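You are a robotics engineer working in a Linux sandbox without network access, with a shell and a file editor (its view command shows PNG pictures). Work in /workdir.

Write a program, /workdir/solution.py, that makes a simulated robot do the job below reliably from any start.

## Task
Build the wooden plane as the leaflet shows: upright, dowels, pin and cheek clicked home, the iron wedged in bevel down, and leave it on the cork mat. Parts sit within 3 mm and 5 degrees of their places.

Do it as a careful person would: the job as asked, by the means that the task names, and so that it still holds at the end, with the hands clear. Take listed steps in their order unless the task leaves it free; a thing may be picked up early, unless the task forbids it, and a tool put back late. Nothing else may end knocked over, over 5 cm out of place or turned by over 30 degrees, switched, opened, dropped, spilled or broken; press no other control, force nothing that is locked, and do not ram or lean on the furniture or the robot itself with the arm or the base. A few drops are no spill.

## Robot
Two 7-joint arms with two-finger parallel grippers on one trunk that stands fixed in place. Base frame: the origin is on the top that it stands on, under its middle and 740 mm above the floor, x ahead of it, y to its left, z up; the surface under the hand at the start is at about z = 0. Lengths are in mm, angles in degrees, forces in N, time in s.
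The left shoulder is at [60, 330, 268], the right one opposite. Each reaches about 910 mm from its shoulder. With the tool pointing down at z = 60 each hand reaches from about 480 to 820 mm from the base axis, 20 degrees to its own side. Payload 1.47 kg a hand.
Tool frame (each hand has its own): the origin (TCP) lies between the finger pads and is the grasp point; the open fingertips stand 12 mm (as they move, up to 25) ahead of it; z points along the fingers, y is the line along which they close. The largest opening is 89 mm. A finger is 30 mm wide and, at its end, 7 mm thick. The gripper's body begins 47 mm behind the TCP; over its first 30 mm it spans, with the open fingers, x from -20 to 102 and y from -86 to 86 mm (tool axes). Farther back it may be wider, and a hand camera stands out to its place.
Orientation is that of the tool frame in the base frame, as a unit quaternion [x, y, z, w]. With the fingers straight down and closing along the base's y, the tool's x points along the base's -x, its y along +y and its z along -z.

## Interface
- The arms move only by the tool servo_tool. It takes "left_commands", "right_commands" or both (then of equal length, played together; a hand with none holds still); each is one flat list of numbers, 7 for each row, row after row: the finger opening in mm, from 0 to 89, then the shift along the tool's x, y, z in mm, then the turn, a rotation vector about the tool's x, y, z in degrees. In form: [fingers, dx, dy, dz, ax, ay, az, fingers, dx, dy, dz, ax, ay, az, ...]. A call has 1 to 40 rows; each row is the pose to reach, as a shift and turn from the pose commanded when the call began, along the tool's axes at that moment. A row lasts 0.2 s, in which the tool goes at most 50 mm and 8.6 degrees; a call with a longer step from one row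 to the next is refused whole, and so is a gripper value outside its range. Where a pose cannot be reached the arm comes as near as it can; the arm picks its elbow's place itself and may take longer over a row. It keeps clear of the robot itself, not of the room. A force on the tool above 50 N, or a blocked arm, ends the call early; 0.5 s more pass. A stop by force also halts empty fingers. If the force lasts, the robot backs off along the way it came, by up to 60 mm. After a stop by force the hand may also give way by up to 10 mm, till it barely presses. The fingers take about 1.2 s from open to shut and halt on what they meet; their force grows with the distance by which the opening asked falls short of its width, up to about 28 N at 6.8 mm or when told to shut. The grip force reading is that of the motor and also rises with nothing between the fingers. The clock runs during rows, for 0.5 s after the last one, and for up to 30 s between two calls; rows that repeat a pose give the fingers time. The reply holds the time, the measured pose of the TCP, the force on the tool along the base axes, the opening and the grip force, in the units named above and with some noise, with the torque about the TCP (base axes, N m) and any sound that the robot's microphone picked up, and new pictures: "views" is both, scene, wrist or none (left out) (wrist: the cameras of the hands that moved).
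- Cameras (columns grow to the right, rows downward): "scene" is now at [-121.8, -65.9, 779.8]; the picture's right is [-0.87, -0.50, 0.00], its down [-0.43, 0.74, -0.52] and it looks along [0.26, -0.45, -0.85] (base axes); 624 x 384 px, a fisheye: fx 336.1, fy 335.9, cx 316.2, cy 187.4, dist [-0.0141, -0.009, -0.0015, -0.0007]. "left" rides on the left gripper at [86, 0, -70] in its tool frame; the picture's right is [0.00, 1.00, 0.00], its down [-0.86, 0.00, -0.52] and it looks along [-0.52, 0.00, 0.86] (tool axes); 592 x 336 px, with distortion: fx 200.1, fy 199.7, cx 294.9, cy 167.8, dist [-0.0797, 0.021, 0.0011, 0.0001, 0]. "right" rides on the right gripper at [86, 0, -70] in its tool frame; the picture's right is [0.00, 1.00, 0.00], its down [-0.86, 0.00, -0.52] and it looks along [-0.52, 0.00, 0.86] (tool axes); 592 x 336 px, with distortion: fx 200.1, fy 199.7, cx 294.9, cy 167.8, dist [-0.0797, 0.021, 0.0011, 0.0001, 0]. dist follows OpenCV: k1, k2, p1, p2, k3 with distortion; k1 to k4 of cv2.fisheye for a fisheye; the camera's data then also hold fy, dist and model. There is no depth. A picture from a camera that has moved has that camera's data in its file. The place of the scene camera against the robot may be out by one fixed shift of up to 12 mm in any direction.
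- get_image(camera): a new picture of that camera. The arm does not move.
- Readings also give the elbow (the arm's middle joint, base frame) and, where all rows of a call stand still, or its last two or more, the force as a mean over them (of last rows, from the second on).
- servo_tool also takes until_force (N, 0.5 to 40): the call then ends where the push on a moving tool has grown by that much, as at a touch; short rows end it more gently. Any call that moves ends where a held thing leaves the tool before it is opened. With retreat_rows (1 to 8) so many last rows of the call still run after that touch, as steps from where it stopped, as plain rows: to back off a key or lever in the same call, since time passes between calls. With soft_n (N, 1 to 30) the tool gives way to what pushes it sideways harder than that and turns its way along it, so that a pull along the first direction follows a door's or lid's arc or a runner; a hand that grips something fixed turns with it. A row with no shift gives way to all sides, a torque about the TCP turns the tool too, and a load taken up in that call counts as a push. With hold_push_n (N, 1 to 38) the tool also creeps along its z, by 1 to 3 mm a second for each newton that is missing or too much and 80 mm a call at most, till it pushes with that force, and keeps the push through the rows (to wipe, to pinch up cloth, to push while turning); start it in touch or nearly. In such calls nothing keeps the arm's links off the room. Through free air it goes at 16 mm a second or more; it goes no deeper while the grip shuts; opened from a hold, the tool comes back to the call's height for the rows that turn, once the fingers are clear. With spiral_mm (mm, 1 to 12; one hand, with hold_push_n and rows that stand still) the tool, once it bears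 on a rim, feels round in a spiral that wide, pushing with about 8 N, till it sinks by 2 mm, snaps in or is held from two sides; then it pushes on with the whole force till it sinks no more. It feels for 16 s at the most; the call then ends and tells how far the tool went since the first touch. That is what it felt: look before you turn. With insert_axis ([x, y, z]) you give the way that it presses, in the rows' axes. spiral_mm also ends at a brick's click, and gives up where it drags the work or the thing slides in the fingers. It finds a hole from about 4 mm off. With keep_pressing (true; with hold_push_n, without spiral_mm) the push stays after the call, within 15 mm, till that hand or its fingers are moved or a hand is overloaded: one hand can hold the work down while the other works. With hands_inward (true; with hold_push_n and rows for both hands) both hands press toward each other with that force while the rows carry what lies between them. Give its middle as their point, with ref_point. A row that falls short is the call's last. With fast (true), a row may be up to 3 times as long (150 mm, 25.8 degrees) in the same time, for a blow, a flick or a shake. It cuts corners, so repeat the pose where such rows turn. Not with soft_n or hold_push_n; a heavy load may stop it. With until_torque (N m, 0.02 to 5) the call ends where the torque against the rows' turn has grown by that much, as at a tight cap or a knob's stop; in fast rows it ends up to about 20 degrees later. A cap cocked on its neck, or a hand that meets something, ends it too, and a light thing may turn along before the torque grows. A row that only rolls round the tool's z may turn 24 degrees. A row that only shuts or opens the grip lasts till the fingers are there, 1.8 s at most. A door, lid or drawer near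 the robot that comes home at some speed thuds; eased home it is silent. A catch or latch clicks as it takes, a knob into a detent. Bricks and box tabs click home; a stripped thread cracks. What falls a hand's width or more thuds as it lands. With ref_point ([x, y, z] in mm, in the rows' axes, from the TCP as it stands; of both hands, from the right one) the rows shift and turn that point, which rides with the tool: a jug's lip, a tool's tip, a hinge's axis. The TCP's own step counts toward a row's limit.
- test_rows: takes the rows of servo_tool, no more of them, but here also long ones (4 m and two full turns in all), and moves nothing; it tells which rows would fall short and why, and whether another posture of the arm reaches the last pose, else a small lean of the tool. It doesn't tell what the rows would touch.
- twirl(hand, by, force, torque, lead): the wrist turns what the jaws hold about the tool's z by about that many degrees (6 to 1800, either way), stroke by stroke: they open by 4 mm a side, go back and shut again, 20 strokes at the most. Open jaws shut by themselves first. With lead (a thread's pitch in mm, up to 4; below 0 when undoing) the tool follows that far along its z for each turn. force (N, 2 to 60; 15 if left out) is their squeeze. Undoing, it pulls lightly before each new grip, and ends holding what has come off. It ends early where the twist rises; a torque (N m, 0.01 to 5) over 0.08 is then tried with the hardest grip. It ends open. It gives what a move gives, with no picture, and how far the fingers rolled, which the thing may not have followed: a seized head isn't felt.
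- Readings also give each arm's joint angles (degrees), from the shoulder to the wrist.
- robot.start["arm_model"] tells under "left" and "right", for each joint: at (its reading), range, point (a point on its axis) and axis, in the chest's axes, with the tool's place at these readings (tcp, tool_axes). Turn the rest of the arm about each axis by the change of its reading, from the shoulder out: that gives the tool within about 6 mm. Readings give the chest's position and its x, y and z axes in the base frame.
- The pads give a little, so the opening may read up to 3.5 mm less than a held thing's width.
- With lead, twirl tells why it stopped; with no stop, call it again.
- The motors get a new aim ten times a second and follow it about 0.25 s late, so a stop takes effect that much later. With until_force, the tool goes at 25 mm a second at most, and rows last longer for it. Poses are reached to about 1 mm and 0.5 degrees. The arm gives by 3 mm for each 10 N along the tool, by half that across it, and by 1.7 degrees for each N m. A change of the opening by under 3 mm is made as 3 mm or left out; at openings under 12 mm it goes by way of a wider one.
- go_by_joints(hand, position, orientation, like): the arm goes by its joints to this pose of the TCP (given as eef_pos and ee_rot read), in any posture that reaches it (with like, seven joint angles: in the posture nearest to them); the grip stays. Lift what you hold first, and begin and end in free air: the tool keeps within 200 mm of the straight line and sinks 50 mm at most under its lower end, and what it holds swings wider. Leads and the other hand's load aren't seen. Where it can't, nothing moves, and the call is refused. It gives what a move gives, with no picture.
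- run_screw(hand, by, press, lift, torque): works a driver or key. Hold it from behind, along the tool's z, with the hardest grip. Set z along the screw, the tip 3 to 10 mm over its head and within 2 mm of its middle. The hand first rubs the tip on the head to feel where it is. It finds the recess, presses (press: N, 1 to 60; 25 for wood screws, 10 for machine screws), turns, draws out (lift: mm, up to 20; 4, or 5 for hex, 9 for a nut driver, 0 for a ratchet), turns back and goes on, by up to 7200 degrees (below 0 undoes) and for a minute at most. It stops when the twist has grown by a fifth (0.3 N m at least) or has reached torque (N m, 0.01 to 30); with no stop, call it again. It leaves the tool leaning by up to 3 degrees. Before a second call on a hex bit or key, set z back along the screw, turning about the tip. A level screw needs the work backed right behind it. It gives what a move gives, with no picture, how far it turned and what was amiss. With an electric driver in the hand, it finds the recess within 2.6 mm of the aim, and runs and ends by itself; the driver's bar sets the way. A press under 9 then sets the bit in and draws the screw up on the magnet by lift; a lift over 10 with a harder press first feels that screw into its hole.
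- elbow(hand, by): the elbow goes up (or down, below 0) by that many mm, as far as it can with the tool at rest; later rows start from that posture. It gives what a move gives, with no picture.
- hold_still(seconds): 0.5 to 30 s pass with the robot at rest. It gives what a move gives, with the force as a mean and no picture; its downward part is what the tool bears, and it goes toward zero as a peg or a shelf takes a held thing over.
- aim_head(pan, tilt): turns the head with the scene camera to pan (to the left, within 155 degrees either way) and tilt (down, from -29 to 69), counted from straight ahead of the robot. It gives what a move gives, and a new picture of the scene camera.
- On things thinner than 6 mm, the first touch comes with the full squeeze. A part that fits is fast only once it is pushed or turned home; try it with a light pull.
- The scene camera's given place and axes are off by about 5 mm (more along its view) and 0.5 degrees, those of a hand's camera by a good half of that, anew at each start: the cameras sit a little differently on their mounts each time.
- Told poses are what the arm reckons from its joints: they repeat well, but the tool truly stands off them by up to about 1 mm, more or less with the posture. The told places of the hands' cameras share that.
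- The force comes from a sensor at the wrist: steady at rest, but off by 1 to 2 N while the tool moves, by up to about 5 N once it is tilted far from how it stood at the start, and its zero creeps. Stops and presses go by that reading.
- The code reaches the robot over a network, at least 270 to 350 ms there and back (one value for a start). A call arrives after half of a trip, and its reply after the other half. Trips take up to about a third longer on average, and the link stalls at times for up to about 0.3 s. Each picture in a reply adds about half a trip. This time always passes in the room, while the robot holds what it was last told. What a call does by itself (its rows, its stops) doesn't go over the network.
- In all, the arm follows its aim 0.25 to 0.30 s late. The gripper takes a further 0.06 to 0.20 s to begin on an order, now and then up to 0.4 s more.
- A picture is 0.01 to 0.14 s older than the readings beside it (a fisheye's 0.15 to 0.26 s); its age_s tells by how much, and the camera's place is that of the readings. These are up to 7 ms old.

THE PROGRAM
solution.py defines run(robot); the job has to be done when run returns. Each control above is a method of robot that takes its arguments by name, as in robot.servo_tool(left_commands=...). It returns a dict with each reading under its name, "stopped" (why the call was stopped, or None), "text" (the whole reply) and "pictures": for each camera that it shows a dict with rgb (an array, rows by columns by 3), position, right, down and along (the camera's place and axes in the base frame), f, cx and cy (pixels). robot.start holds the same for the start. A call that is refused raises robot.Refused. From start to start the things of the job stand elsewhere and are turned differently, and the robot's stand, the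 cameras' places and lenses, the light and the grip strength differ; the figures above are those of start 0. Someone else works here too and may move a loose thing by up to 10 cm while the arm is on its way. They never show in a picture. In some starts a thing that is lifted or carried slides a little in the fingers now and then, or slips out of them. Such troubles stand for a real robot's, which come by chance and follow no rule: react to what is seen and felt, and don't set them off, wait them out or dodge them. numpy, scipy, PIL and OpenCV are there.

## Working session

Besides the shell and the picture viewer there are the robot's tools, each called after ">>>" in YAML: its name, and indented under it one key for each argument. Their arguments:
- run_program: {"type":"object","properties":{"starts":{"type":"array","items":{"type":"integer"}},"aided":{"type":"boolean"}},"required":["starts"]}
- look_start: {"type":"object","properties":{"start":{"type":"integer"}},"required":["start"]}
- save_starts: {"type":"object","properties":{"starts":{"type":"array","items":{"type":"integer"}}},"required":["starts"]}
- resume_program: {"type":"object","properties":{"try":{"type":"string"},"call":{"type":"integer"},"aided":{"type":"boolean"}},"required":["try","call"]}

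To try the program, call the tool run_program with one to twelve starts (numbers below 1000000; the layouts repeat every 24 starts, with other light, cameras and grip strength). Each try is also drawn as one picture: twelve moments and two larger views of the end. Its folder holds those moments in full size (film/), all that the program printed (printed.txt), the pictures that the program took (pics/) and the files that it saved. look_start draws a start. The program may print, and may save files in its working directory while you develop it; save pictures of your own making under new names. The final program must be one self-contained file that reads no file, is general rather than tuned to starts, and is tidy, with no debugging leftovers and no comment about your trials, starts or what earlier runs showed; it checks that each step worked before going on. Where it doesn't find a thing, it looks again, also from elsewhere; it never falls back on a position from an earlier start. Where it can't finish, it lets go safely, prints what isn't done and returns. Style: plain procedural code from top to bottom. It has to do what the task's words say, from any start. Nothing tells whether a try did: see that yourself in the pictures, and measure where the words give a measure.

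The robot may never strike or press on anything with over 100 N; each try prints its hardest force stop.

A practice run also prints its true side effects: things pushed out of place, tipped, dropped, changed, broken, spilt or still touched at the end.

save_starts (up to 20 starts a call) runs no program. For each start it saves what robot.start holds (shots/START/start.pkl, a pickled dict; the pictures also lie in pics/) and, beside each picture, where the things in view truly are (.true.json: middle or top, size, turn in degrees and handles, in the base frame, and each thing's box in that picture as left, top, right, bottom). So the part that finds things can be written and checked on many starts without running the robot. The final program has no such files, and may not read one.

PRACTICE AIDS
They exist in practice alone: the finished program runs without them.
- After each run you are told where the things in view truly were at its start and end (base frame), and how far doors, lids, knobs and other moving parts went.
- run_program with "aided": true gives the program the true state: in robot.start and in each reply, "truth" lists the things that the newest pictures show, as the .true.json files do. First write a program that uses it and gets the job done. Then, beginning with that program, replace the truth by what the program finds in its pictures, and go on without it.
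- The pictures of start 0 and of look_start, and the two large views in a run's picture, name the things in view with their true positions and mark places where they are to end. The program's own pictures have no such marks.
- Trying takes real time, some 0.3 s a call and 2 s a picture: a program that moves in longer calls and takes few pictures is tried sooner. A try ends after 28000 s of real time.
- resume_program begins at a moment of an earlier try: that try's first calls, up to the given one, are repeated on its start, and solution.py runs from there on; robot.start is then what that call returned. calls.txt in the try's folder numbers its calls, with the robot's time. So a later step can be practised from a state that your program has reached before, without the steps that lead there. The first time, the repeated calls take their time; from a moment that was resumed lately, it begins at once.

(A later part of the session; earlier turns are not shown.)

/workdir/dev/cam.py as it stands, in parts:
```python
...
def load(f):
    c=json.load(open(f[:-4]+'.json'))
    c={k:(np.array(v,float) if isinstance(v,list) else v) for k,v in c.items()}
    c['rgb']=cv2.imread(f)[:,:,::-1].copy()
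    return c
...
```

```bash
cd /workdir; sed -n 1,290p src/60_steps*
```

```text
# ---------------------------------------------------------------- handling parts

UP = np.array([0.0, 0.0, 1.0])
PECKS = [(x, y, 0.0) for x, y in [(0, 0), *ring(1.4, 6), *ring(2.7, 12)]]


def pinch(x, y, height, yaw, lean, width):
    """The grip whose fingertips stand at x, y of a part's frame, with their lower corners at height."""
    tips = shift(x, y, height + 15 * abs(np.sin(np.radians(lean))))
    return tips @ down(yaw, lean) @ shift(0, 0, -tip_ahead(width))


def edge_grips(places, height):
    """Grips across a wooden part's sole and top, each given as (x, yaw, lean)."""
    return [pinch(x, 26, height, yaw, lean, 52) for x, yaw, lean in places]


def grasp(pose, grip, width, corners, play=16):
    """Comes down on a part and shuts the fingers on it; gives the grip as it came out."""
    state["opening"], across = width + play, (pose @ grip)[:3, 1]
    move(shift(*55 * unit(UP - across * across[2])) @ pose @ grip)
    if feel(pose @ grip, 8) and state["tool"][2, 3] > (pose @ grip)[2, 3] + 3:
        raise Setback("the fingers met something on their way down")
    set_fingers(max(width - 12, 0))
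    if abs(state["width"] - width) > 2.5:
        raise Setback("the fingers did not close on the part")
    x, _, z = (inverse(pose @ grip) @ state["tool"])[:3, 3]
    grip = grip @ shift(x, 0, z)
    state["held"] = {"grip": grip, "width": width, "corners": apply(inverse(grip), corners), "source": state["aim"]}
    return grip


def release(hover):
    """Takes the push off the tool, opens the fingers and draws back to a hover."""
    if state["width"] > state["opening"] + 3:
        state["let go"] = state["tool"]
    state["held"] = None
    follow([state["tool"]], rest=2)
    set_fingers(min(state["width"] + 16, 89))
    clear = shift(*(hover[:3, 3] - state["aim"][:3, 3]) * 0.4) @ state["aim"]
    glide(between(state["aim"], clear, 8) + between(clear, hover))


def feed(seat, back, mouth, offsets):
    """Feeds the held part toward its seat, from back, till it is past the mouth; gives the seat that took it."""
    if feel(shift(*back * (mouth + 5)) @ seat, 5):
        raise Setback("the part has slid in the fingers")
    for offset in offsets:
        place = shift(*offset) @ seat
        move(shift(*back * (mouth + 5)) @ place, 4)
        for force, least in ((5, 0.9), (10, 2.5)):
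            touched = feel(shift(*back * (mouth - 4.5)) @ place, force, 1)
            depth = mouth - (state["tool"][:3, 3] - place[:3, 3]) @ back
            log("   feed", np.array(offset), "depth %.1f" % depth)
            if not touched or depth > 2.5:
                return place
            if depth < -2.5:
                raise Setback("the part has slid in the fingers")
            if depth < least:
                break
    move(shift(*back * (mouth + 5)) @ seat, 4)
    raise Setback("the part did not find its way in")


def clear_hand():
    """Lays a held part down where it was taken, and raises the open hand."""
    if state["held"]:
        source, lowest = state["held"]["source"], apply(state["aim"], state["held"]["corners"])[:, 2].min()
        glide(between(state["aim"], raised(state["aim"], max(state["clear height"] - lowest, 5)), 10))
        travel(raised(source, 85))
        move(raised(source, 30))
        feel(raised(source, -4), 5)
    release(raised(state["tool"], np.clip(150 - state["tool"][2, 3], 10, 100)))


def prod(point, direction, tool, force, depth):
    """Pushes with the shut fingertips on a point, along a direction; tool gives their orientation."""
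    def at(ahead):
        return shift(*(point + direction * ahead - tool[:3, 3])) @ tool @ shift(0, 0, -tip_ahead(0))

    state["opening"] = 0
    travel(raised(at(-25), 30), at(0))
    move(at(-12), 10)
    feel(at(depth), force, 1)
    move(at(-25), 10)
    move(raised(at(-25), 50))


# ---------------------------------------------------------------- picking up what has fallen

# The middle of a part's grips, other places for them along its x, and the fingertips' heights over that middle.
HOLDS = {"heel": ((-50, 26, 20), (0, -10), (3, 10)), "toe": ((62, 26, 20), (0,), (3, 10)),
         "walnut": ((0, 26, 4.5), (0, 25, -25, 50, -50), (-7, -3.5)), "iron": ((0, 0, 2), (0, -25, 25, -45), (-5, -1.5)),
         "wedge": ((-15, 0, 7), (0, -15), (-6, -2))}


def untried(tools):
    return [tool for tool in tools if all(max(apart(tool, other)) > 10 for other in state["tried"])]


def pick_up(pose, choices, corners, targets=(None,)):
    """Lifts a loose part by the first of the choices, as (width, tool poses), that the arm reaches; gives the grip."""
    height = state["clear height"] + 13
    for target, (width, tools) in itertools.product(targets, choices):
        state["opening"] = width + 14
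        grip = hover_over(pose, [inverse(pose) @ tool for tool in untried(tools)], target, height)
        if grip is not None:
            state["tried"].append(pose @ grip)
            grip = grasp(pose, grip, width, corners, 14)
            move(raised(pose @ grip, height), 10)
            return grip
    return None


def set_down(choices, back, up):
    """Sets the held part down with the first of the choices of tool poses that the arm reaches, and draws back."""
    for tools in choices:
        tool = hover_over(np.eye(4), tools, None, state["clear height"] + 5)
        if tool is not None:
            move(raised(tool, 20), 10)
            feel(raised(tool, -6), 3, 2)
            release(raised(state["tool"] @ shift(0, 0, -back), up))
            move(raised(state["aim"], 66 - up))
            return
    raise Setback("there is no room to set the fallen part down")


def rod_grips(rod, radius, tops):
    """Choices of free tool poses on a fallen rod; the first ones let it be stood up at once."""
    def grips(alongs, yaws, leans, width):
        tools = [flat(*apply(rod, [0, 0, ROD / 2 + along]), yaw_of(rod @ turn(y=-90)) + yaw)
                 @ pinch(ahead, 0, -radius - 1, 0, lean, width)
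                 for (lean, ahead), along, yaw in itertools.product(leans, alongs, yaws)]
        return free_of(tops, tools, width + 14)

    lies, standing = rod[2, 2] < 0.2, [(20, 0), (13, 0)]
    tools = grips((16, 9), [180], standing, 2 * radius) + (grips((-16, -9), [0], standing, 2 * radius) if lies else [])
    others = [(0, 0), (0, 10), (0, -10), (20, 11), (-20, -11), (35, 11), (-35, -11)]
    return [(2 * radius, [tool for tool in tools if awkwardness(tool, 24) < 25]),
            (2 * radius, grips((0, 15, -15), (0, 180), others, 2 * radius)),
            (ROD, grips([0], (90, -90), others, ROD) if lies else [])]


def stand_rod(number):
    """Finds a rod that has left the fingers, stands it on the cherry cheek if it has fallen, and gives its place."""
    corners = rod_solid(number)[1]
    radius, body, tops = corners[:, 0].max(), state["at"]["body"], tops_of_things()
    stands = [body @ flat(x, 38, 9, yaw) for x in (-48, 34) for yaw in range(0, 360, 20)]
    beds = [body @ flat(14, y, 9 + radius, yaw) @ turn(y=90) @ shift(0, 0, -ROD / 2) for y in (34, 42) for yaw in (0, 180)]
    sockets = [body @ shift(*HOLES[number], 0), state["at"]["block"] @ shift(SLOTS[number], 0, 0)]
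    for _ in range(4):
        rod = seek(rod_in, number, [0, 0, ROD / 2], [state["let go"], *sockets], 110)
        if rod is None:
            raise Setback("the rod that left the fingers was not found")
        if rod[2, 2] > 0.95:
            return shift(*apply(rod, [0, 0, ROD / 2])[:2], 6)
        grip = pick_up(rod, rod_grips(rod, radius, tops), corners)
        if grip is None:
            raise Setback("there is no room for the fingers at the fallen rod")
        if rod[2, 2] < 0.2 and grip[2, 0] < 0:
            grip = turn(x=180) @ shift(0, 0, -ROD) @ grip
        set_down((free_of(tops, [place @ grip for place in places], state["width"] + 16) for places in (stands, beds)), 30, 65)
    raise Setback("the fallen rod does not stay on its end")


def frame_across(point, across):
    """The frame at a point whose y is this direction, with its z as near to up as that allows."""
    frame, up = shift(*point), unit(UP - across * across[2])
    frame[:3, :3] = np.array([np.cross(across, up), across, up]).T
    return frame


def part_grips(name, pose, tops):
    """Choices of free tool poses across a fallen part's y or z, whichever lies more level first."""
    (x, y, z), alongs, heights = HOLDS[name]
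    corners, choices = shape_of(name)[0][0][1], []
    for axis in sorted((1, 2), key=lambda axis: abs(pose[2, axis]) - 0.1 * axis):
        width, tools = 15 if (name, axis) == ("wedge", 2) else np.ptp(corners[:, axis]), []
        leans = (0, -18, 18, -35, 35, -50, 50) if abs(pose[2, axis]) < 0.75 else ()
        for lean, along, yaw in itertools.product(leans, alongs, (0, 180)):
            frame = frame_across(apply(pose, [x + along, y, z]), pose[:3, axis])
            tools += free_of(tops, [frame @ pinch(0, 0, height, yaw, lean, width) for height in heights], width + 14, 15)[:1]
        choices.append((width, tools))
    return choices


def landings(name, part, grip, tops):
    """Free tool poses that set a held part down, turned as given, on the table where the heel block lay."""
    part = shift(*-apply(part, HOLDS[name][0])) @ part
    height = -apply(part, shape_of(name)[0][0][1])[:, 2].min()
    spots = np.vstack([polar(62, 240, 0)[:2, 3] + ring(radius, count) for radius, count in ((0, 1), (40, 6))])
    tools = [flat(*spot, height, yaw) @ part @ grip for spot in spots for yaw in range(0, 360, 30)]
    return free_of(tops, tools, state["width"] + 16, 5)


def retrieve(name, seat, grips, width):
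    """Lays a part that has left the fingers face up and clear; gives the grips that suit it, none if it is on its seat."""
    site, middle, tops = state["sites"][name], shift(*HOLDS[name][0]), tops_of_things(name)
    for _ in range(5):
        pose = seek(tumbled_pose, name, middle[:3, 3], [state["let go"], site @ middle, seat @ middle], 190)
        if pose is None:
            return grips
        if all(np.less(apart(pose @ middle, seat @ middle), (6, 8))):
            return []
        level = pose[2, 2] > 0.999 and abs(laid(name, pose)[2, 3] - pose[2, 3]) < 5
        if level:
            pose = state["at"][name] = laid(name, pose)
            if max(apart(pose @ middle, site @ middle)) < 15:
                return grips
            easy = [grip for grip in grips if free_of(tops, [pose @ grip], width + 16) and awkwardness(pose @ grip, 68) < 40]
            if easy and (name in WOOD or pose[2, 3] > REST_TOP - 1):
                return easy
        homes = [site] if name not in ("heel", "toe") and pose[2, 2] > 0.7 else []
        grip = pick_up(pose, part_grips(name, pose, tops), shape_of(name)[0][0][1], homes + [None])
        if grip is None and level:
            return grips
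        if grip is None:
            raise Setback("there is no room for the fingers at the fallen part")
        axis = 1 if abs(grip[1, 1]) > 0.7 else 2
        if axis == 1 and pose[2, 2] > 0:
            set_down([[home @ grip for home in homes], landings(name, np.eye(4), grip, tops)], 0, 65)
        else:
            tipped = turn(x=56) @ inverse(frame_across(pose[:3, 3], pose[:3, axis])) @ pose
            set_down([landings(name, tipped, grip, tops)], 55, 0)
    raise Setback("the fallen part does not come to lie face up")


# ---------------------------------------------------------------- the leaflet's steps

def bring(name, grips, width, target, corners):
    """Carries a thing low over the mat to the target, where the arm can work on it."""
    for _ in range(4):
        pose, grip = locate(name, grips, target, 70 if name == "upright" else 100)
        distance, angle = apart(pose, target)
        if distance < 5 and angle < 3:
            return
        grip = grasp(pose, grip, width, corners)
        move(raised(pose @ grip, 8), 4)
        move(raised(target @ grip, 6), 10)
        feel(raised(target @ grip, -3), 5, 1)
        release(raised(target @ grip, 80))
        state["at"][name] = target
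    raise Setback("it does not stay where it is set down")


def lay_body(name="body", slack=20):
    """Lays the cherry cheek, with all that is on it, where the arm can work on all of it."""
    site = state["at"]["mat"] @ flat(68, 0, MAT_TOP, -90)
    distance, angle = apart(state["at"][name], site)
    if name == "cherry" or distance > slack or angle > 10:
        places = [(side * x, yaw + side * skew, lean) for x, skew in ((50, 0), (60, 0), (60, 12))
                  for lean in (-15, -25, -35, -45) for side, yaw in ((1, 0), (-1, 180))]
        bring(name, edge_grips(places, 1.5), 52, site, wood_solid("cherry")[1])
    state["at"]["body"] = state["at"][name]


def end_miss(picture, end):
    """How far the held rod's chamfered end is seen off this point along the fingers' width, as a level shift."""
    toward, misses = unit((picture["told"][:3, 3] - end) * [1, 1, 0]), np.arange(-11, 14, 0.2)
    tints = sample(picture["tint"], project(picture, end + (2.7 + misses[:, None]) * toward))
    rod, beyond = np.median(tints[:20], 0), np.median(tints[-20:], 0)
    miss = misses[np.cumsum((tints - (rod + beyond) / 2) @ (rod - beyond)).argmax()]
    return toward * miss * (np.linalg.norm(rod - beyond) > 0.15)


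def reach_rod(number, hold):
    """Hovers over a rod that stands in its slot, or that has been stood up after a fall; gives the tool pose on it."""
    radius = rod_solid(number)[1][:, 0].max()
    if state["tries"] == 0 or state["tries"] % 2:
        block, grip = locate("block", [flat(SLOTS[number], 0, 8, yaw) @ hold for yaw in (0, 180)], height=75)
        if state["tries"] == 0 or hole_centre(look(), block @ shift(SLOTS[number], 0, 24), radius + 0.5) is None:
            return block @ grip
    locate("body", [shift(*HOLES[number], 3) @ hold], height=75)
    place = stand_rod(number)
    tools = [place @ turn(z=yaw) @ hold for yaw in range(0, 360, 30)]
    tool = hover_over(np.eye(4), untried(free_of(tops_of_things(), tools, 2 * radius + 16)), None, 75)
    if tool is None:
        raise Setback("the rod stands out of the hand's reach")
    state["tried"].append(tool)
    return tool


def fit_rod(number):
    """Takes a dowel or the pin from its slot in the block and clicks it into its hole in the cherry cheek."""
    lay_body()
    state["in block"].discard(number)
    name, corners = rod_solid(number)
    in_cheek, hold = shift(*HOLES[number], 3), shift(0, 0, ROD) @ down(0, -15 if number < 2 else 15)
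```

```bash
cd /workdir; sed -n 291,520p src/60_steps*; cat src/90_run*; cat dev/hook.py dev/inject.py
```

```text
    tool = reach_rod(number, hold)
    grip = grasp(tool @ inverse(hold), hold, np.ptp(corners[:, 0]), corners)
    move(raised(tool, 78), 10)
    body, _ = locate("body", [in_cheek @ grip], height=75)
    beside = body @ shift(0, 10, 6) @ in_cheek @ grip
    move(raised(beside, 16), 15)
    if not feel(raised(beside, -10), 3, 2):
        raise Setback("the rod's end did not meet the cheek")
    log("   probe %.1f" % (state["tool"][2, 3] - beside[2, 3]))
    length = state["tool"][2, 3] - beside[2, 3]
    move(raised(state["aim"], 5), 5)
    miss = end_miss(look(), raised(state["tool"] @ inverse(grip), -length)[:3, 3])
    log("   end miss", miss); watch()
    seat = shift(*(length * UP - miss)) @ body @ in_cheek @ grip
    move(raised(seat, 11), 5)
    state["heard"] = ""
    seat = feed(seat, UP, 6, PECKS)
    for force in (24, 32):
        if "snap" not in state["heard"]:
            feel(raised(seat, -force * 0.42), force - max(state["force"][2], 0), 1)
    if "snap" not in state["heard"]:
        raise Setback("no click was heard")
    state["built"].append((name, apply(in_cheek, corners)))
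    release(raised(seat, 75))


def lower_wood(name, grips):
    """Slides a block or the walnut cheek down over the rods; the cheek is pressed till it clicks."""
    lay_body()
    part = WOOD[name]
    mouth = 58 - part["seat"]
    _, grip = locate(name, grips, raised(state["at"]["body"], part["seat"]))
    body, _ = locate("body", [raised(grip, part["seat"])])
    source, grip = locate(name, grips, raised(body, part["seat"]))
    grip = grasp(source, grip, 52, wood_solid(name)[1])
    state["sites"].setdefault(name, source)
    move(raised(source @ grip, 80), 15)
    seat = raised(body, part["seat"]) @ grip
    if not travel(raised(seat, mouth + 18), seat):
        raise Setback("the arm did not get over the body")
    look(); watch()
    state["heard"] = ""
    seat = feed(seat, UP, mouth, PECKS)
    held, state["held"] = state["held"], None
    if name == "walnut":
        feel(raised(seat, -14), 30, 1)
    else:
        feel(raised(seat, -4), 8)
    log("   seat %.1f" % (state["tool"][2, 3] - seat[2, 3]))
    if "snap" not in state["heard"] and state["tool"][2, 3] - seat[2, 3] > mouth - 3 and state["width"] > 48:
        state["held"] = held
        raise Setback("it did not come down on its seat")
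    release(raised(seat, 100))
    in_view, alike = share(look(), name, apply(body, inner_points(part["outline"], part["seat"] + part["thick"])))
    log("   CHECK", name, "%.2f %.2f" % (in_view, alike)); watch()
    if alike < 0.5 and "snap" not in state["heard"]:
        raise Setback("it is not seen on the body")


def fit_wood(name, places):
    """Puts a block or the walnut cheek on the body, unless it has slipped onto its seat."""
    grips = edge_grips(places, 1.5 if name == "walnut" else 20)
    if name in state["sites"]:
        grips = retrieve(name, raised(state["at"]["body"], WOOD[name]["seat"]), grips, 52)
    if grips:
        lower_wood(name, grips)
    state["built"].append(wood_solid(name, WOOD[name]["seat"]))


def press_walnut():
    """Presses on the walnut cheek if it has not clicked yet."""
    for x in (0, -45, 55):
        if "snap" not in state["heard"]:
            body = state["at"]["body"]
            prod(apply(body, [x, 22, 58]), -UP, body @ down(180, 0), 35, 16)
    if "snap" not in state["heard"]:
        raise Setback("no click was heard")


def roll_over():
    """Rolls the body over the edge of its sole with the shut fingertips, which stroke up its top as they push."""
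    def pushing(angle, gap):
        _, y, z = apply(turn(x=angle), [0, 52, 49])
        return pinch(3, y + gap, z - 8, 180, -25, 0)

    locate("body", [pushing(0, -26)], height=85)
    lay_body(slack=12)
    body, _ = locate("body", [pushing(0, -26)], height=85)
    set_fingers(0)
    move(raised(body @ pushing(0, 18), 35))
    if feel(body @ pushing(0, 18), 6):
        raise Setback("the fingers met something on their way down")
    follow([body @ pushing(angle, np.interp(angle, (0, 30), (16, 8))) for angle in np.linspace(0, 55, 19)], until_force=10)
    move(raised(state["aim"], 60))
    set_fingers(89)
    upright = spot(look(), "upright", body @ shift(0, -33, 0))
    if upright is None:
        raise Setback("the body did not roll onto its sole")
    state["at"]["upright"] = upright


def set_upright():
    grips = [shift(x, 0, 42) @ down(180, -35) for x in (-20, -35, -50, -65)]
    bring("upright", grips, 58, state["at"]["mat"] @ flat(86, 0, MAT_TOP, -90), prism(rectangle(95, 29), 0, 52))


def drive_home(name, bed, grip):
    """Pushes the held iron down to the mat, or the held wedge in till it is tight or has reached its place."""
    if name == "iron":
        feel(bed @ shift(0, 0, -0.5) @ grip, 5, 1)
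        return
    for depth in np.arange((inverse(bed) @ state["aim"] @ inverse(grip))[0, 3] + 1.25, 16, 1.25):
        follow([bed @ shift(depth, 0, -0.2 - 0.2 * depth) @ grip])
        sunk = (bed @ grip)[2, 3] - state["tool"][2, 3]
        log("   drive %.1f sunk %.1f F %.1f" % (depth, sunk, np.linalg.norm(state["force"])))
        if sunk > 1.5 or np.linalg.norm(state["force"]) > 26:
            return


def on_bed(name, bed):
    """The pose of a blade whose thick end is seen on the bed, or None."""
    picture, (thick_end, thin_end) = look(), (BLADES[name][side * BLADES[name][:, 0] > 0] for side in (-1, 1))
    butt = [(name, np.vstack([thick_end, 0.65 * thick_end + 0.35 * thin_end]))]
    seen, fitting = max((fit_outline([picture], butt, bed @ shift(x, 0, 0)) for x in (0, -10, -20, -30)), key=lambda fit: fit[1])
    log("   CHECK", name, (inverse(bed) @ seen)[:3, 3], "%.2f" % fitting); watch()
    return seen if fitting > 0.5 and abs((inverse(bed) @ seen)[1, 3]) < 5 and apart(bed, seen)[1] < 8 else None


def feed_blade(name, grips, bed):
    """Takes a blade from its rest and feeds it down the bed into the throat; gives the bed as felt, and the grip."""
    mouth, near = (71.5, -18) if name == "iron" else (56.3, -4)
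    source, grip = locate(name, grips, bed, 80)
    if name == "iron" and source[2, 3] < REST_TOP - 1:
        grip = raised(grip, 4)
    grip = grasp(source, grip, 38, BLADES[name])
    state["sites"].setdefault(name, source)
    move(raised(source @ grip, 10), 4)
    move(raised(source @ grip, 105), 15)
    back, across = -bed[:3, 0], bed[:3, 1]
    seat = bed @ shift(0, 0, 1.8) @ grip
    if not travel(raised(shift(*back * (mouth + 8)) @ seat, 45), seat):
        raise Setback("the arm did not get over the body")
    move(shift(*back * (mouth + 8)) @ seat, 10)
    look(); watch()
    place = feed(seat, back, mouth - 3, [across * side for side in (0, 1.2, -1.2, 2.4, -2.4)])
    bed = shift(*(place[:3, 3] - seat[:3, 3])) @ bed
    state["held"], state["clear height"] = None, 102.0
    feel(bed @ shift(near, 0, 1.2) @ grip, 8, 2)
    return bed, grip


def fit_blade(name):
    """Slides the iron down the bed to the sole, or drives the wedge in between the iron and the pin."""
    if name == "iron":
        in_body = BED @ shift(-58, 0, 0)
        grips = [pinch(-45, 0, -3.5, 180, -15, 38), pinch(-53, 0, -3, 0, 0, 38), pinch(-53, 0, -5, 0, -15, 38)]
    else:
        in_body = BED @ shift(-55.7, 0, 4)
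        grips = [pinch(-30, 0, 1, yaw, lean, 38) for yaw, lean in ((180, -15), (0, 0), (0, -15), (0, 10))]
    bed, seen = locate("upright", [shift(-20, 0, 42) @ down(180, -35)], height=90)[0] @ in_body, None
    if name in state["sites"]:
        grip = hover_over(bed, grips, None, 80)
        if grip is None:
            raise Setback("the arm did not get over the body")
        seen = on_bed(name, bed)
        if seen is None:
            grips = retrieve(name, bed, grips, 38)
            seen = None if grips else bed
    for _ in range(3):
        if seen is None:
            bed, grip = feed_blade(name, grips, bed)
        else:
            grip = grasp(seen, grip, 38, BLADES[name])
            state["held"], state["clear height"] = None, 102.0
        drive_home(name, bed, grip)
        release(raised(state["tool"] @ shift(0, 0, -30), 40))
        seen = on_bed(name, bed)
        if seen is None:
            raise Setback("it is not seen in the body")
        if (inverse(bed) @ seen)[0, 3] > -4:
            state["at"][name] = seen
            return
    raise Setback("it does not go home")


def raise_hands():
    """Brings both hands up and clear of the leaflet, and the left one out of the way."""
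    over = shift(state["left"][0, 3] - 40, state["left"][1, 3], 380) @ down()
    poses = between(state["left"], over, 40) + between(over, shift(330, 220, 420) @ down(), 40)
    if take_in(state["robot"].servo_tool(left_commands=rows_for(poses, state["left"], 89.0)))["stopped"]:
        raise Setback("the left hand was stopped")
    x, y, z = state["tool"][:3, 3]
    move(shift(min(x, 370), y, max(z, 360 if x > 300 else 300)) @ down())


def look_around():
    find_surroundings()
    calibrate()
    find_surroundings()
    survey((80, 45, -45, -85))


STEPS = [
    ("raise the hands", raise_hands),
    ("look around", look_around),
    ("lay out the cherry cheek", lay_body, "cherry"),
    ("click in the first dowel", fit_rod, 0),
    ("click in the second dowel", fit_rod, 1),
    ("click in the third dowel", fit_rod, 2),
    ("click in the fourth dowel", fit_rod, 3),
    ("click in the pin", fit_rod, 4),
    ("fit the heel block", fit_wood, "heel", [(-50, yaw, lean) for yaw in (0, 180) for lean in (10, -10, 25, -25)]),
    ("fit the toe block", fit_wood, "toe", [(62, yaw, lean) for yaw in (0, 180) for lean in (10, -10, 25, -25)]),
    ("put on the walnut cheek", fit_wood, "walnut",
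     [(-10, 180, -15), (-30, 180, -15), (-30, 180, -5), (0, 180, 0), (15, 180, 15), (30, 180, 10), (10, 180, 25)]),
    ("click the walnut cheek home", press_walnut),
    ("roll the body upright", roll_over),
    ("set the body square on the mat", set_upright),
    ("put in the iron", fit_blade, "iron"),
    ("drive in the wedge", fit_blade, "wedge"),
]


def carry_out(title, action, *arguments):
    """Tries a step till it has worked, and tells whether it has."""
    state["tried"] = []
    for state["tries"] in range(8):
        try:
            if state["tries"]:
                clear_hand()
            action(*arguments)
            return True
        except (Setback, state["robot"].Refused) as trouble:
            print(f"Could not {title}: {trouble}.")
    return False


def withdraw():
    """Lays down what is still held and takes the hand away from the work."""
    if state["held"]:
        clear_hand()
    set_fingers(89)
    travel(polar(0, 210, 220, 0, -10))


def note_start(robot):
    state.clear()
    state.update({"robot": robot, "model": robot.start["arm_model"]["right"], "opening": 89.0, "heard": "",
                  "chest": np.array(robot.start["chest position"], float), "mount": np.zeros(6), "at": {},
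                  "sites": {}, "held": None, "clear height": 72.0, "in block": set(range(5)), "built": [wood_solid("cherry")]})
    state["let go"] = measured(take_in(robot.start))


def run(robot):
    note_start(robot)
    left_to_do = list(STEPS)
    while left_to_do and carry_out(*left_to_do[0]):
        left_to_do.pop(0)
    carry_out("take the hand away", withdraw)
    print("Not done: " + "; ".join(step[0] for step in left_to_do) + "." if left_to_do else "The plane is built.")


# ---- development only
import pickle as _pk, os as _os, builtins as _bi
np.set_printoptions(precision=2,suppress=True,linewidth=200)
def log(*a):
    with open('log.txt','a') as f: _bi.print(*a,file=f)
_look=look
def look():
    import sys
    p=_look()
    state['n']=state.get('n',0)+1
    q={k:v for k,v in p.items() if k not in('tint','clear')}; q['blue']=state['blue']; q['rgb']=p['rgb'].astype(np.uint8); q['mount']=state['mount'].copy(); q['truth']=state.get('truth')
    f=sys._getframe(1); q['tag']=f.f_code.co_name+'<'+f.f_back.f_code.co_name
    q['known']={k:v for k,v in state.get('at',{}).items()}; q['held']=state['held']; q['in block']=set(state['in block']); q['step']=state.get('step'); q['built']=list(state.get('built',[]))
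    _pk.dump(q,open('p%03d.pkl'%state['n'],'wb'))
    p['n']=state['n']
    log('   look',state['n'],q['tag'])
    return p
class _Spy:
    def __init__(s,r,k=0): s._r=r; s.start=r.start; s.Refused=r.Refused; s.k=k
    def __getattr__(s,name):
        fn=getattr(s._r,name)
        def call(**kw):
            import sys
            f=sys._getframe(1); names=[]
            while f and len(names)<5 and f.f_code.co_name!='run':
                if f.f_code.co_name not in('follow','glide','<genexpr>','<listcomp>'): names.append(f.f_code.co_name)
                f=f.f_back
            s.k+=1
            try: r=fn(**kw)
            except Exception as e:
                log(s.k,name,'REFUSED',e); raise
            if r.get('truth'): state['truth']=r['truth']
            if 'right_eef_pos' in r:
                extra={k:v for k,v in r.items() if not k.startswith(('left','right','chest','head','stopped')) and k not in('text','time','stopped','truth','pictures')}
                st=(r['stopped'] or '').replace('(right hand)','')
                st='TOUCH' if 'as much as was asked' in st else st[:200]
                log(s.k,'<'.join(names[:3]),{k:round(float(v)) if isinstance(v,float) else v for k,v in kw.items() if k not in('right_commands','left_commands','position','orientation','like','hand')} or '','t%.0f'%r['time'],r['right_eef_pos'],'F',r['right_wrist_force'],'w',r['right_width'],'q',' '.join('%d'%v for v in r['right_joint angles']),st,extra or '')
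            elif name=='test_rows' and 'fall short' in r['text']: log(s.k,'test',r['text'][:300].replace('\n',' '))
            return r
        return call
def dump(tag):
    d={k:v for k,v in state.items() if k not in('robot','reply','truth')}; d['k']=state['robot'].k
    d['survey']=[{**p,'rgb':p['rgb'].astype(np.uint8),'tint':None,'clear':None} for p in d.get('survey',[])]
    _pk.dump(d,open('state_%s.pkl'%tag,'wb')); log('== dump',tag,'after call',state['robot'].k)
def restore(robot,blob):
    import base64,zlib
    state.update(_pk.loads(zlib.decompress(base64.b64decode(blob)))); state['robot']=_Spy(robot,state['k'])
    state['survey']=[develop({**p,'rgb':p['rgb'].astype(np.float32)}) for p in state['survey']]
    state.setdefault('sites',{})
    aim=state['aim']; take_in(robot.start); state['aim']=aim
_NAMES={'cherry':'cherry plane cheek','body':'cherry plane cheek','upright':'cherry plane cheek','heel':'heel block','toe':'toe block','walnut':'walnut plane cheek','block':'dowel block','iron':'thick plane iron','wedge':'plane wedge'}
def truth_of(name,pose):
    for t in state.get('truth') or []:
        if t['name']==_NAMES[name]:
            m=np.array([0,24.5,0]) if name=='upright' else middle_of(shape_of(name)[1])
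            return 'ERR %s %.1f'%((apply(pose,m)-t['centre'])[:2],wrap(yaw_of(pose)-t['yaw']))
    return ''
def watch():
    out=[]
    for t in state.get('truth') or []:
        if 'centre' in t and t['name'] in list(_NAMES.values())+['plane dowel','brass cross pin'] and np.linalg.norm(np.array(t['centre'])-state['tool'][:3,3])<75:
            out.append('%s %s rel %s yaw %d tilt %d z %s'%(t['name'],t['centre'],np.array(t['centre'])-state['tool'][:3,3],t['yaw'],t['tilt'],t['foot_top_z']))
    log('   WATCH',' | '.join(out))
def watch_all():
    log('   ALL',' | '.join('%s %s yaw %d tilt %d z %s'%(t['name'],t['centre'],t['yaw'],t['tilt'],t['foot_top_z']) for t in state.get('truth') or [] if 'centre' in t and t['name'] in list(_NAMES.values())+['plane dowel','brass cross pin'] and np.linalg.norm(np.array(t['centre'])[:2]-state['tool'][:2,3])<130))
def run(robot):
    import traceback
    first=-1
    if 'BLOB' in globals(): restore(robot,BLOB); first=state['step']+1
    else: note_start(_Spy(robot))
    try:
        for k in range(first,min(len(STEPS)-1,globals().get('LAST',99)+1)):
            state['step']=k; state['tried']=[]; title,action,*args=STEPS[k+1]; log('==== STEP',k,title)
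            t0=globals().get('FIRST_TRY',0) if k==first else 0
            for state['tries'] in range(t0,t0+globals().get('TRIES',8)):
                try:
                    if state['tries']: clear_hand()
                    action(*args); break
                except (Setback,robot.Refused) as e:
                    log('==== SETBACK',e); look(); watch_all(); dump('set%02d_%d'%(k,state['tries']))
            else: raise Setback('gave up')
            if k>=0: dump('%02d'%k)
        log('==== DONE'); withdraw(); look()
    except Exception:
        log('==== FAILED',traceback.format_exc()); look()

# test rig: opens the fingers at a random moment of a carry
_rng=np.random.default_rng()
_follow=follow; _grasp=grasp
def grasp(*a):
    g=_grasp(*a)
    import sys
    state['fuse']=None
    if state['step'] in DROPS and state['step'] not in state.setdefault('dropped steps',[]) and sys._getframe(1).f_code.co_name!='pick_up':
        state['dropped steps'].append(state['step'])
        if _rng.random()<CHANCE: state['fuse']=int(_rng.integers(*DROPS[state['step']]))
    return g
def follow(poses,rest=1,**options):
    if state['held'] and state.get('fuse') is not None and not options:
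        poses=list(poses)
        if len(poses)>state['fuse']:
            k=min(state['fuse'],34); state['fuse']=None; w=state['held']['width']
            tail=(poses[k:k+2]+[poses[min(k+1,len(poses)-1)]]*3)[:5]
            rows=rows_for(poses[:k],state['aim'],state['opening'])+rows_for(tail[:3],state['aim'],w+12)+rows_for(tail[3:],state['aim'],state['opening'])
            take_in(state['robot'].servo_tool(right_commands=rows)); state['let go'],state['held']=state['tool'],None
            log('   INJECTED DROP',state['tool'][:3,3]); raise Setback('the part slipped out of the fingers')
        state['fuse']-=len(poses)
    return _follow(poses,rest,**options)
```

```bash
cd /workdir; ls runs | tail -80 | tr '\n' ' '; echo; grep -l "DROPPED" runs/*/log.txt 2>/dev/null | while read f; do if ! grep -q INJECTED $f; then echo $f $(grep -B200 DROPPED $f | grep "==== STEP" | tail -1) $(grep DROPPED $f | head -2); fi; done; cat dev/ev.py dev/rods.py dev/off.py
```

```text
039_start111 040_start100 040_start103 040_start107 040_start111 041_start10 042_start10 043_start24 043_start25 043_start26 043_start27 043_start28 043_start29 043_start30 043_start31 043_start32 043_start33 043_start34 043_start35 044_start31 045_start31 046_start36 046_start37 046_start38 046_start39 046_start40 046_start41 046_start42 046_start43 046_start44 046_start45 046_start46 046_start47 047_start0 047_start1 047_start10 047_start11 047_start2 047_start3 047_start4 047_start5 047_start6 047_start7 047_start8 047_start9 048_start12 048_start13 048_start14 048_start15 048_start16 048_start17 048_start18 048_start19 049_start120 049_start121 049_start122 049_start123 049_start124 049_start125 049_start126 049_start127 049_start128 049_start129 049_start130 049_start131 050_start130 051_start0 051_start1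 051_start2 051_start3 051_start4 051_start5 052_start10 052_start11 052_start12 052_start13 052_start6 052_start7 052_start8 052_start9 
runs/029_start5/log.txt ==== STEP 8 fit the toe block DROPPED [ 4.06 -82.88 61.19]
runs/029_start9/log.txt ==== STEP 7 fit the heel block DROPPED [ 147.43 -162.71 79.89]
runs/032_start16/log.txt ==== STEP 7 fit the heel block DROPPED [ 153.14 -133.69 79.66]
runs/032_start22/log.txt ==== STEP 7 fit the heel block DROPPED [ 134.91 -162.92 70.14]
runs/043_start27/log.txt ==== STEP 8 fit the toe block DROPPED [ 36.6 -133.1 106.6] DROPPED [ 36. -133.2 104.4]
runs/043_start30/log.txt ==== STEP 13 put in the iron DROPPED [ 270.4 -531.2 48.4]
runs/043_start32/log.txt ==== STEP 3 click in the second dowel DROPPED [ 248.5 -383.1 136.9]
runs/046_start36/log.txt ==== STEP 9 put on the walnut cheek DROPPED [ 1.6 -149.7 119.8] DROPPED [ 253. -499. 102.7]
runs/046_start43/log.txt ==== STEP 1 lay out the cherry cheek DROPPED [ 217.2 -272.5 41.4]
runs/046_start44/log.txt ==== STEP 7 fit the heel block DROPPED [ 185.4 -108.3 124. ]
runs/047_start3/log.txt ==== STEP 2 click in the first dowel DROPPED [ 263.5 -407.5 136.4]
runs/047_start8/log.txt ==== STEP 2 click in the first dowel DROPPED [ 289.2 -342.7 138. ]
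import sys,re,glob
for d in sorted(glob.glob('/workdir/runs/%s_start*'%sys.argv[1]),key=lambda d:int(d.split('start')[-1])):
    if len(sys.argv)>2 and d.split('start')[-1] not in sys.argv[2:]: continue
    out=[];k=0;step=None;cur=[]
    for l in open(d+'/log.txt'):
        m=re.match(r'(\d+) ',l)
        if m: k=int(m.group(1))
        if l.startswith('==== STEP'):
            if cur: out.append(' %s: '%step+' '.join(cur))
            step=l.split()[2]; cur=[]
        if 'INJECTED' in l: cur.append('INJ')
        if 'DROPPED' in l: cur.append('SLIP')
        if 'SETBACK' in l and 'slipped out' not in l: cur.append('[%d %s]'%(k,l[13:48].strip()))
        if re.match(r'\d+ feel<set_down',l): cur.append('set')
        if re.search(r'Error|above 50|blocked',l): cur.append('!!'+l[:60].strip())
        if '==== DONE' in l: cur.append('DONE')
        if 'gave up' in l and 'Setback:' in l: cur.append('GAVE UP')
    out.append(' %s: '%step+' '.join(cur)); print(d.split('/')[-1]); print('\n'.join(out))
exec(open('/workdir/dev/off.py').read())
import re,time,os
def log(*a): global last; last=a
if os.path.exists('/tmp/patch.py'): exec(open('/tmp/patch.py').read())
_ps=placed_solids
def places_of(name):
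    t=TR.get({'heel':'heel block','toe':'toe block','walnut':'walnut plane cheek','iron':'thick plane iron','wedge':'plane wedge'}[name])
    return [] if t is None else [flat(*t['centre'][:2],t['foot_top_z'][0],t['yaw'])@shift(*-middle_of(shape_of(name)[1]))]
cases=[]
for d in sorted(glob.glob('runs/04[3-7]_*')+glob.glob('runs/05[1-9]_*')):
    if not os.path.exists(d+'/log.txt'): continue
    ns=[];step=0;seen=0
    for l in open(d+'/log.txt'):
        if l.startswith('==== STEP'): step=int(l.split()[2]); seen=0
        m=re.match(r'   look (\d+) (\S+)',l)
        if m and 'views_round' in m.group(2): ns=(ns+[int(m.group(1))])[-3:]
        elif m: ns=[]
        if l.startswith('      rod') and 2<=step<=6:
            seen+=1
            if len(ns)>=2 and seen<=9: cases.append((d,step-2,ns))
            ns=[]
def one(c):
    global TR,last
    d,number,ns=c
    try: pics=[loadp(d,n) for n in ns]
    except Exception: return None
    if not pics[0].get('truth'): return None
    state['in block'].discard(number); near=pics[0]['tool'][:3,3]
    TR={t['name']:t for p in pics for t in p['truth'] if 'centre' in t}
    known=[c.mean(0) for n,c in placed_solids() if n in('dowel','pin')]
    T=[t for p in pics for t in p['truth'] if t['name']==('brass cross pin' if number==4 else 'plane dowel') and all(np.linalg.norm(k-t['centre'])>6 for k in known) and np.abs(np.array(t['centre'])-near)[:2].max()<130]
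    last=('',); rod=rod_in(pics,number,near); e=None
    if T and rod is not None: e=apply(rod,[0,0,ROD/2])-T[-1]['centre']
    kind='ok' if e is not None and np.linalg.norm(e[:2])<6 else 'WRONG' if rod is not None else 'MISS' if T else 'none'
    return kind,'%s %d %s %s true %s err %s'%(d[5:],number,ns,last[-1],(T[-1]['centre'],T[-1]['tilt']) if T else None,e if e is None else e.round(1)),e
if __name__=='__main__':
    import multiprocessing as mp,collections
    with mp.Pool(2) as P: R=[r for r in P.map(one,cases) if r]
    print(collections.Counter(r[0] for r in R))
    for r in R:
        if r[0] in('WRONG','MISS'): print(*r[:2])
    print('ok scores',sorted(r[1].split(' true')[0].split()[-1] for r in R if r[0]=='ok')[:12]); print('none scores',sorted(r[1].split(' true')[0].split()[-1] for r in R if r[0]=='none')[-12:])
    print(np.percentile(np.abs([r[2] for r in R if r[0]=='ok']),[50,90,100],axis=0))
import glob,pickle,sys,numpy as np,cv2
for f in sorted(glob.glob('/workdir/src/[0-8]*.py')): exec(compile(open(f).read(),f,'exec'))
np.set_printoptions(precision=2,suppress=True,linewidth=170)
state['model']=pickle.load(open('/workdir/shots/0/start.pkl','rb'))['arm_model']['right']; state['chest']=np.array([0,0,268.]); state['mount']=np.zeros(6)
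def loadp(run,n,mount=True):
    p=pickle.load(open(f'{run}/p{n:03d}.pkl','rb')); p['rgb']=p['rgb'].astype(np.float32)
    if mount:
        state['mount']=p['mount'][:6]
        if p.get('blue') is not None: state['blue']=p['blue']
    if mount and 'held' in p: state.update(held=p['held'],built=p['built'],at=dict(p['known']),**{'in block':p['in block']})
    return develop(p)
def truth(start):
    import json
    T={}
    for c in ('scene','right','left'):
        for t in json.load(open(f'/workdir/shots/{start%24}/pics/000_{c}.true.json'))['things']: T[t['name']]=t
    return T
def bgr(p,gain=1.3,s=1):
    im=np.clip(p['rgb'][...,::-1]*gain,0,255).astype(np.uint8).copy()
    return cv2.resize(im,None,fx=s,fy=s,interpolation=cv2.INTER_CUBIC) if s!=1 else im
def dots(im,uv,s=1,c=(0,255,0),r=1):
    for u,v in np.reshape(uv,(-1,2)):
        if abs(u)<2000 and abs(v)<2000: cv2.circle(im,(int(round(((u+.5)*s-.5)*16)),int(round(((v+.5)*s-.5)*16))),int(r*16),c,-1,cv2.LINE_AA,4)
def tile(ims,cols,f='/tmp/m.png'):
    h=max(i.shape[0] for i in ims);w=max(i.shape[1] for i in ims)
    M=np.zeros((-(-len(ims)//cols)*h,cols*w,3),np.uint8)
    for k,i in enumerate(ims): M[(k//cols)*h:(k//cols)*h+i.shape[0],(k%cols)*w:(k%cols)*w+i.shape[1]]=i
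    cv2.imwrite(f,M)
def hand_points(width):
    h=width/2
    pts=[(x,s*y,z) for s in(-1,1) for x,y,z in ((18,h+8,22),(-18,h+8,22),(20,h+42,-47),(-20,h+42,-47),(20,h+42,-77),(-20,h+42,-77),(102,25,-47),(105,25,-100),(38,55,-50),(-38,55,-50),(38,55,-130),(-38,55,-130))]
    pts+=[(46*np.cos(a),46*np.sin(a),z) for a in np.radians(np.arange(0,360,30)) for z in(-150,-220,-295)]
    return np.array(pts)
def leaf_clear(t,P):
    L=inverse(flat(t['centre'][0],t['centre'][1],0,t['yaw'])); q=apply(L,P)
    face=(np.abs(q[:,1])-96.5+0.364*q[:,2])*0.94; end=np.abs(q[:,0])-210
    return np.min(np.where((face>0)&(end>0),np.hypot(face,end),np.maximum(face,end)))
def tp(t,c=(0,0)): return flat(t['centre'][0],t['centre'][1],0,t['yaw'])@shift(-c[0],-c[1],0)
def log(*a): print(*a)
state.update(at={},held=None,opening=89,**{'clear height':72,'in block':set()})
def loadf(run,n,width=89):
    import json
    j=json.load(open(f'{run}/pics/{n:03d}_right.json')); rgb=cv2.imread(f'{run}/pics/{n:03d}_right.png')[...,::-1].astype(np.float32)
    told=shift(*j['position']); told[:3,:3]=np.array([j['right'],j['down'],j['along']]).T
    c=shift(*CAMERA); c[:3,:3]=np.array([[0,1,0],[-0.857,0,-0.515],[-0.515,0,0.857]]).T
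    return develop({'rgb':np.ascontiguousarray(rgb),'told':told,'tool':told@inverse(c),'lens':np.array([j['f'],j['fy'],j['cx'],j['cy']]),'dist':np.array(j['dist'],float),'width':width})
def calibf(run,ns):
    S=[]
    for n in ns:
        p=loadf(run,n); f=find_wood(p,'cherry',np.array([165,-330.]),220,MAT_TOP,2.5)
        if f: ch=f[0]; S+=[(p,h,project(p,q)) for h,q in f[1]]
    print(fit_mount(S,ch),state['mount'])
```

```bash
cd /workdir; python - <<'E'
import json
for s in (0,1,5):
    T={}
    for c in ('scene','right','left'):
        for t in json.load(open(f'/workdir/shots/{s}/pics/000_{c}.true.json'))['things']: T[t['name']]=t
    for n,t in T.items(): print(s,n,{k:v for k,v in t.items() if k not in('name','box','handles')})
    print()
E
python dev/ev.py 052
```

```text
0 cork mat {'top': [165.0, -330.0, 4.0], 'size': [246.0, 256.0], 'yaw': -90.0}
0 cherry plane cheek {'centre': [193.0, -329.0, 9.0], 'size': [190.0, 52.0, 9.0], 'yaw': -100.0, 'tilt': 0, 'foot_top_z': [4.0, 13.0]}
0 heel block {'centre': [172.0, -112.0, 20.0], 'size': [115.0, 52.0, 40.0], 'yaw': -115.0, 'tilt': 0, 'foot_top_z': [0.0, 40.0]}
0 toe block {'centre': [80.0, -119.0, 20.0], 'size': [67.0, 52.0, 40.0], 'yaw': -89.0, 'tilt': 0, 'foot_top_z': [0.0, 40.0]}
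0 thick plane iron {'centre': [243.0, -558.0, 18.0], 'size': [124.0, 38.0, 4.0], 'yaw': -104.0, 'tilt': 0, 'foot_top_z': [16.0, 20.0]}
0 plane wedge {'centre': [175.0, -542.0, 21.0], 'size': [90.0, 38.0, 19.0], 'yaw': -104.0, 'tilt': 5, 'foot_top_z': [8.0, 35.0]}
0 plane dowel {'centre': [281.0, -178.0, 36.0], 'size': [8.0, 8.0, 55.0], 'yaw': -89.0, 'tilt': 0, 'foot_top_z': [8.0, 63.0]}
0 brass cross pin {'centre': [280.0, -110.0, 36.0], 'size': [10.0, 10.0, 55.0], 'yaw': -89.0, 'tilt': 0, 'foot_top_z': [8.0, 63.0]}
0 walnut plane cheek {'centre': [22.0, -527.0, 5.0], 'size': [190.0, 52.0, 9.0], 'yaw': -72.0, 'tilt': 0, 'foot_top_z': [0.0, 9.0]}
0 dowel block {'centre': [280.0, -110.0, 12.0], 'size': [164.0, 44.0, 24.0], 'yaw': -89.0, 'tilt': 0, 'foot_top_z': [0.0, 24.0]}
0 ribbed rest {'centre': [209.0, -550.0, 8.0], 'size': [90.0, 140.0, 16.0], 'yaw': -104.0, 'tilt': 0, 'foot_top_z': [0.0, 16.0]}
0 raised panel {'centre': [225.0, 108.0, 9.0], 'size': [58.0, 140.0, 18.0], 'yaw': -90.0, 'tilt': 0, 'foot_top_z': [0.0, 18.0]}
0 wooden plane leaflet {'centre': [440.0, -332.0, 133.0], 'size': [420.0, 193.0, 265.0], 'yaw': -97.0, 'tilt': 0, 'foot_top_z': [0.0, 265.0]}

1 cork mat {'top': [165.0, -330.0, 4.0], 'size': [246.0, 256.0], 'yaw': -90.0}
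1 cherry plane cheek {'centre': [222.0, -339.0, 9.0], 'size': [190.0, 52.0, 9.0], 'yaw': -90.0, 'tilt': 0, 'foot_top_z': [4.0, 13.0]}
1 heel block {'centre': [200.0, -125.0, 20.0], 'size': [115.0, 52.0, 40.0], 'yaw': -85.0, 'tilt': 0, 'foot_top_z': [0.0, 40.0]}
1 toe block {'centre': [5.0, -156.0, 20.0], 'size': [67.0, 52.0, 40.0], 'yaw': -73.0, 'tilt': 0, 'foot_top_z': [0.0, 40.0]}
1 thick plane iron {'centre': [313.0, -581.0, 18.0], 'size': [124.0, 38.0, 4.0], 'yaw': -104.0, 'tilt': 0, 'foot_top_z': [16.0, 20.0]}
1 plane wedge {'centre': [245.0, -564.0, 21.0], 'size': [90.0, 38.0, 19.0], 'yaw': -104.0, 'tilt': 5, 'foot_top_z': [8.0, 35.0]}
1 plane dowel {'centre': [283.0, -167.0, 36.0], 'size': [8.0, 8.0, 55.0], 'yaw': -86.0, 'tilt': 0, 'foot_top_z': [8.0, 63.0]}
1 brass cross pin {'centre': [278.0, -99.0, 36.0], 'size': [10.0, 10.0, 55.0], 'yaw': -86.0, 'tilt': 0, 'foot_top_z': [8.0, 63.0]}
1 walnut plane cheek {'centre': [113.0, -615.0, 5.0], 'size': [190.0, 52.0, 9.0], 'yaw': -87.0, 'tilt': 0, 'foot_top_z': [0.0, 9.0]}
1 wooden plane leaflet {'centre': [455.0, -259.0, 133.0], 'size': [420.0, 193.0, 265.0], 'yaw': -100.0, 'tilt': 0, 'foot_top_z': [0.0, 265.0]}
1 dowel block {'centre': [278.0, -99.0, 12.0], 'size': [164.0, 44.0, 24.0], 'yaw': -86.0, 'tilt': 0, 'foot_top_z': [0.0, 24.0]}
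1 ribbed rest {'centre': [279.0, -573.0, 8.0], 'size': [90.0, 140.0, 16.0], 'yaw': -104.0, 'tilt': 0, 'foot_top_z': [0.0, 16.0]}
1 raised panel {'centre': [225.0, 108.0, 9.0], 'size': [58.0, 140.0, 18.0], 'yaw': -90.0, 'tilt': 0, 'foot_top_z': [0.0, 18.0]}

5 cork mat {'top': [165.0, -330.0, 4.0], 'size': [246.0, 256.0], 'yaw': -90.0}
5 cherry plane cheek {'centre': [186.0, -332.0, 9.0], 'size': [190.0, 52.0, 9.0], 'yaw': -89.0, 'tilt': 0, 'foot_top_z': [4.0, 13.0]}
5 heel block {'centre': [151.0, -114.0, 20.0], 'size': [115.0, 52.0, 40.0], 'yaw': -91.0, 'tilt': 0, 'foot_top_z': [0.0, 40.0]}
5 toe block {'centre': [45.0, -136.0, 20.0], 'size': [67.0, 52.0, 40.0], 'yaw': -76.0, 'tilt': 0, 'foot_top_z': [0.0, 40.0]}
5 thick plane iron {'centre': [239.0, -528.0, 18.0], 'size': [124.0, 38.0, 4.0], 'yaw': -76.0, 'tilt': 0, 'foot_top_z': [16.0, 20.0]}
5 plane wedge {'centre': [171.0, -545.0, 21.0], 'size': [90.0, 38.0, 19.0], 'yaw': -76.0, 'tilt': 5, 'foot_top_z': [8.0, 35.0]}
5 plane dowel {'centre': [236.0, -116.0, 36.0], 'size': [8.0, 8.0, 55.0], 'yaw': -83.0, 'tilt': 0, 'foot_top_z': [8.0, 63.0]}
5 brass cross pin {'centre': [228.0, -48.0, 36.0], 'size': [10.0, 10.0, 55.0], 'yaw': -83.0, 'tilt': 0, 'foot_top_z': [8.0, 63.0]}
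5 walnut plane cheek {'centre': [35.0, -552.0, 5.0], 'size': [190.0, 52.0, 9.0], 'yaw': -66.0, 'tilt': 0, 'foot_top_z': [0.0, 9.0]}
5 ribbed rest {'centre': [205.0, -537.0, 8.0], 'size': [90.0, 140.0, 16.0], 'yaw': -76.0, 'tilt': 0, 'foot_top_z': [0.0, 16.0]}
5 dowel block {'centre': [228.0, -48.0, 12.0], 'size': [164.0, 44.0, 24.0], 'yaw': -83.0, 'tilt': 0, 'foot_top_z': [0.0, 24.0]}
5 raised panel {'centre': [225.0, 200.0, 9.0], 'size': [58.0, 140.0, 18.0], 'yaw': -90.0, 'tilt': 0, 'foot_top_z': [0.0, 18.0]}

052_start6
 1: [31 the fingers met something on their]
 5: INJ set set
 6: INJ [278 the rod's end did not meet the chee] [310 the rod's end did not meet the chee] [346 the rod's end did not meet the chee] [377 the rod's end did not meet the chee] [414 the rod's end did not meet the chee] GAVE UP
052_start7
 3: INJ set
 5: INJ
 6: INJ set
 7: INJ set set
 8: INJ set
 13: INJ [646 the fingers did not close on the pa] set [728 the iron was not found within reach] [789 the iron was not found within reach] [839 the iron was not found within reach] [900 the iron was not found within reach] GAVE UP
052_start8
 1: [31 the fingers met something on their]
 3: INJ [138 there is no room to set the fallen] set set
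 5: INJ set
 6: INJ set
 7: INJ SLIP set set
 8: INJ !!594 travel<hover_over<set_down  t1312 [193.6, -106.9, 107.0] set [634 the part has slid in the fingers]
 13: INJ [796 the fingers met something on their] [826 the fingers met something on their] SLIP [877 the fingers met something on their] [901 the fingers met something on their] GAVE UP
052_start9
 3: INJ set
 5: INJ
 6: INJ set
 8: INJ set
 9: INJ [501 the fingers did not close on the pa] [518 the fingers did not close on the pa] [535 the fingers did not close on the pa] [552 the fingers did not close on the pa] [568 the fingers met something on their] GAVE UP
052_start10
 3: INJ [101 the fingers met something on their] [121 the fingers met something on their] set set
 6: INJ set set
 7: SLIP [403 the fingers did not close on the pa] set
 8: INJ set
 9: INJ set [733 the walnut was not found within rea] [812 the walnut was not found within rea] [892 the walnut was not found within rea] [971 the walnut was not found within rea] [1050 the walnut was not found within rea] GAVE UP
052_start11
 3: INJ set set
 6: INJ set
 7: INJ
 8: INJ set set set
 9: INJ set
 13: INJ set
 14: DONE
052_start12
 1: [31 the fingers met something on their]
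 5: INJ set
 6: INJ set [284 the hand was kept from a pose] set
 8: INJ
 14: INJ [622 the fingers met something on their] [652 the fingers met something on their] [683 the fingers met something on their] [714 the fingers met something on their] [744 the fingers met something on their] GAVE UP
052_start13
 3: INJ [152 the rod's end did not meet the chee] [229 the rod's end did not meet the chee] [309 the rod's end did not meet the chee] set set
 5: INJ [548 the rod that left the fingers was n] [607 the rod that left the fingers was n] [671 the rod that left the fingers was n] [733 the fingers did not close on the pa] [796 the rod that left the fingers was n] GAVE UP
```

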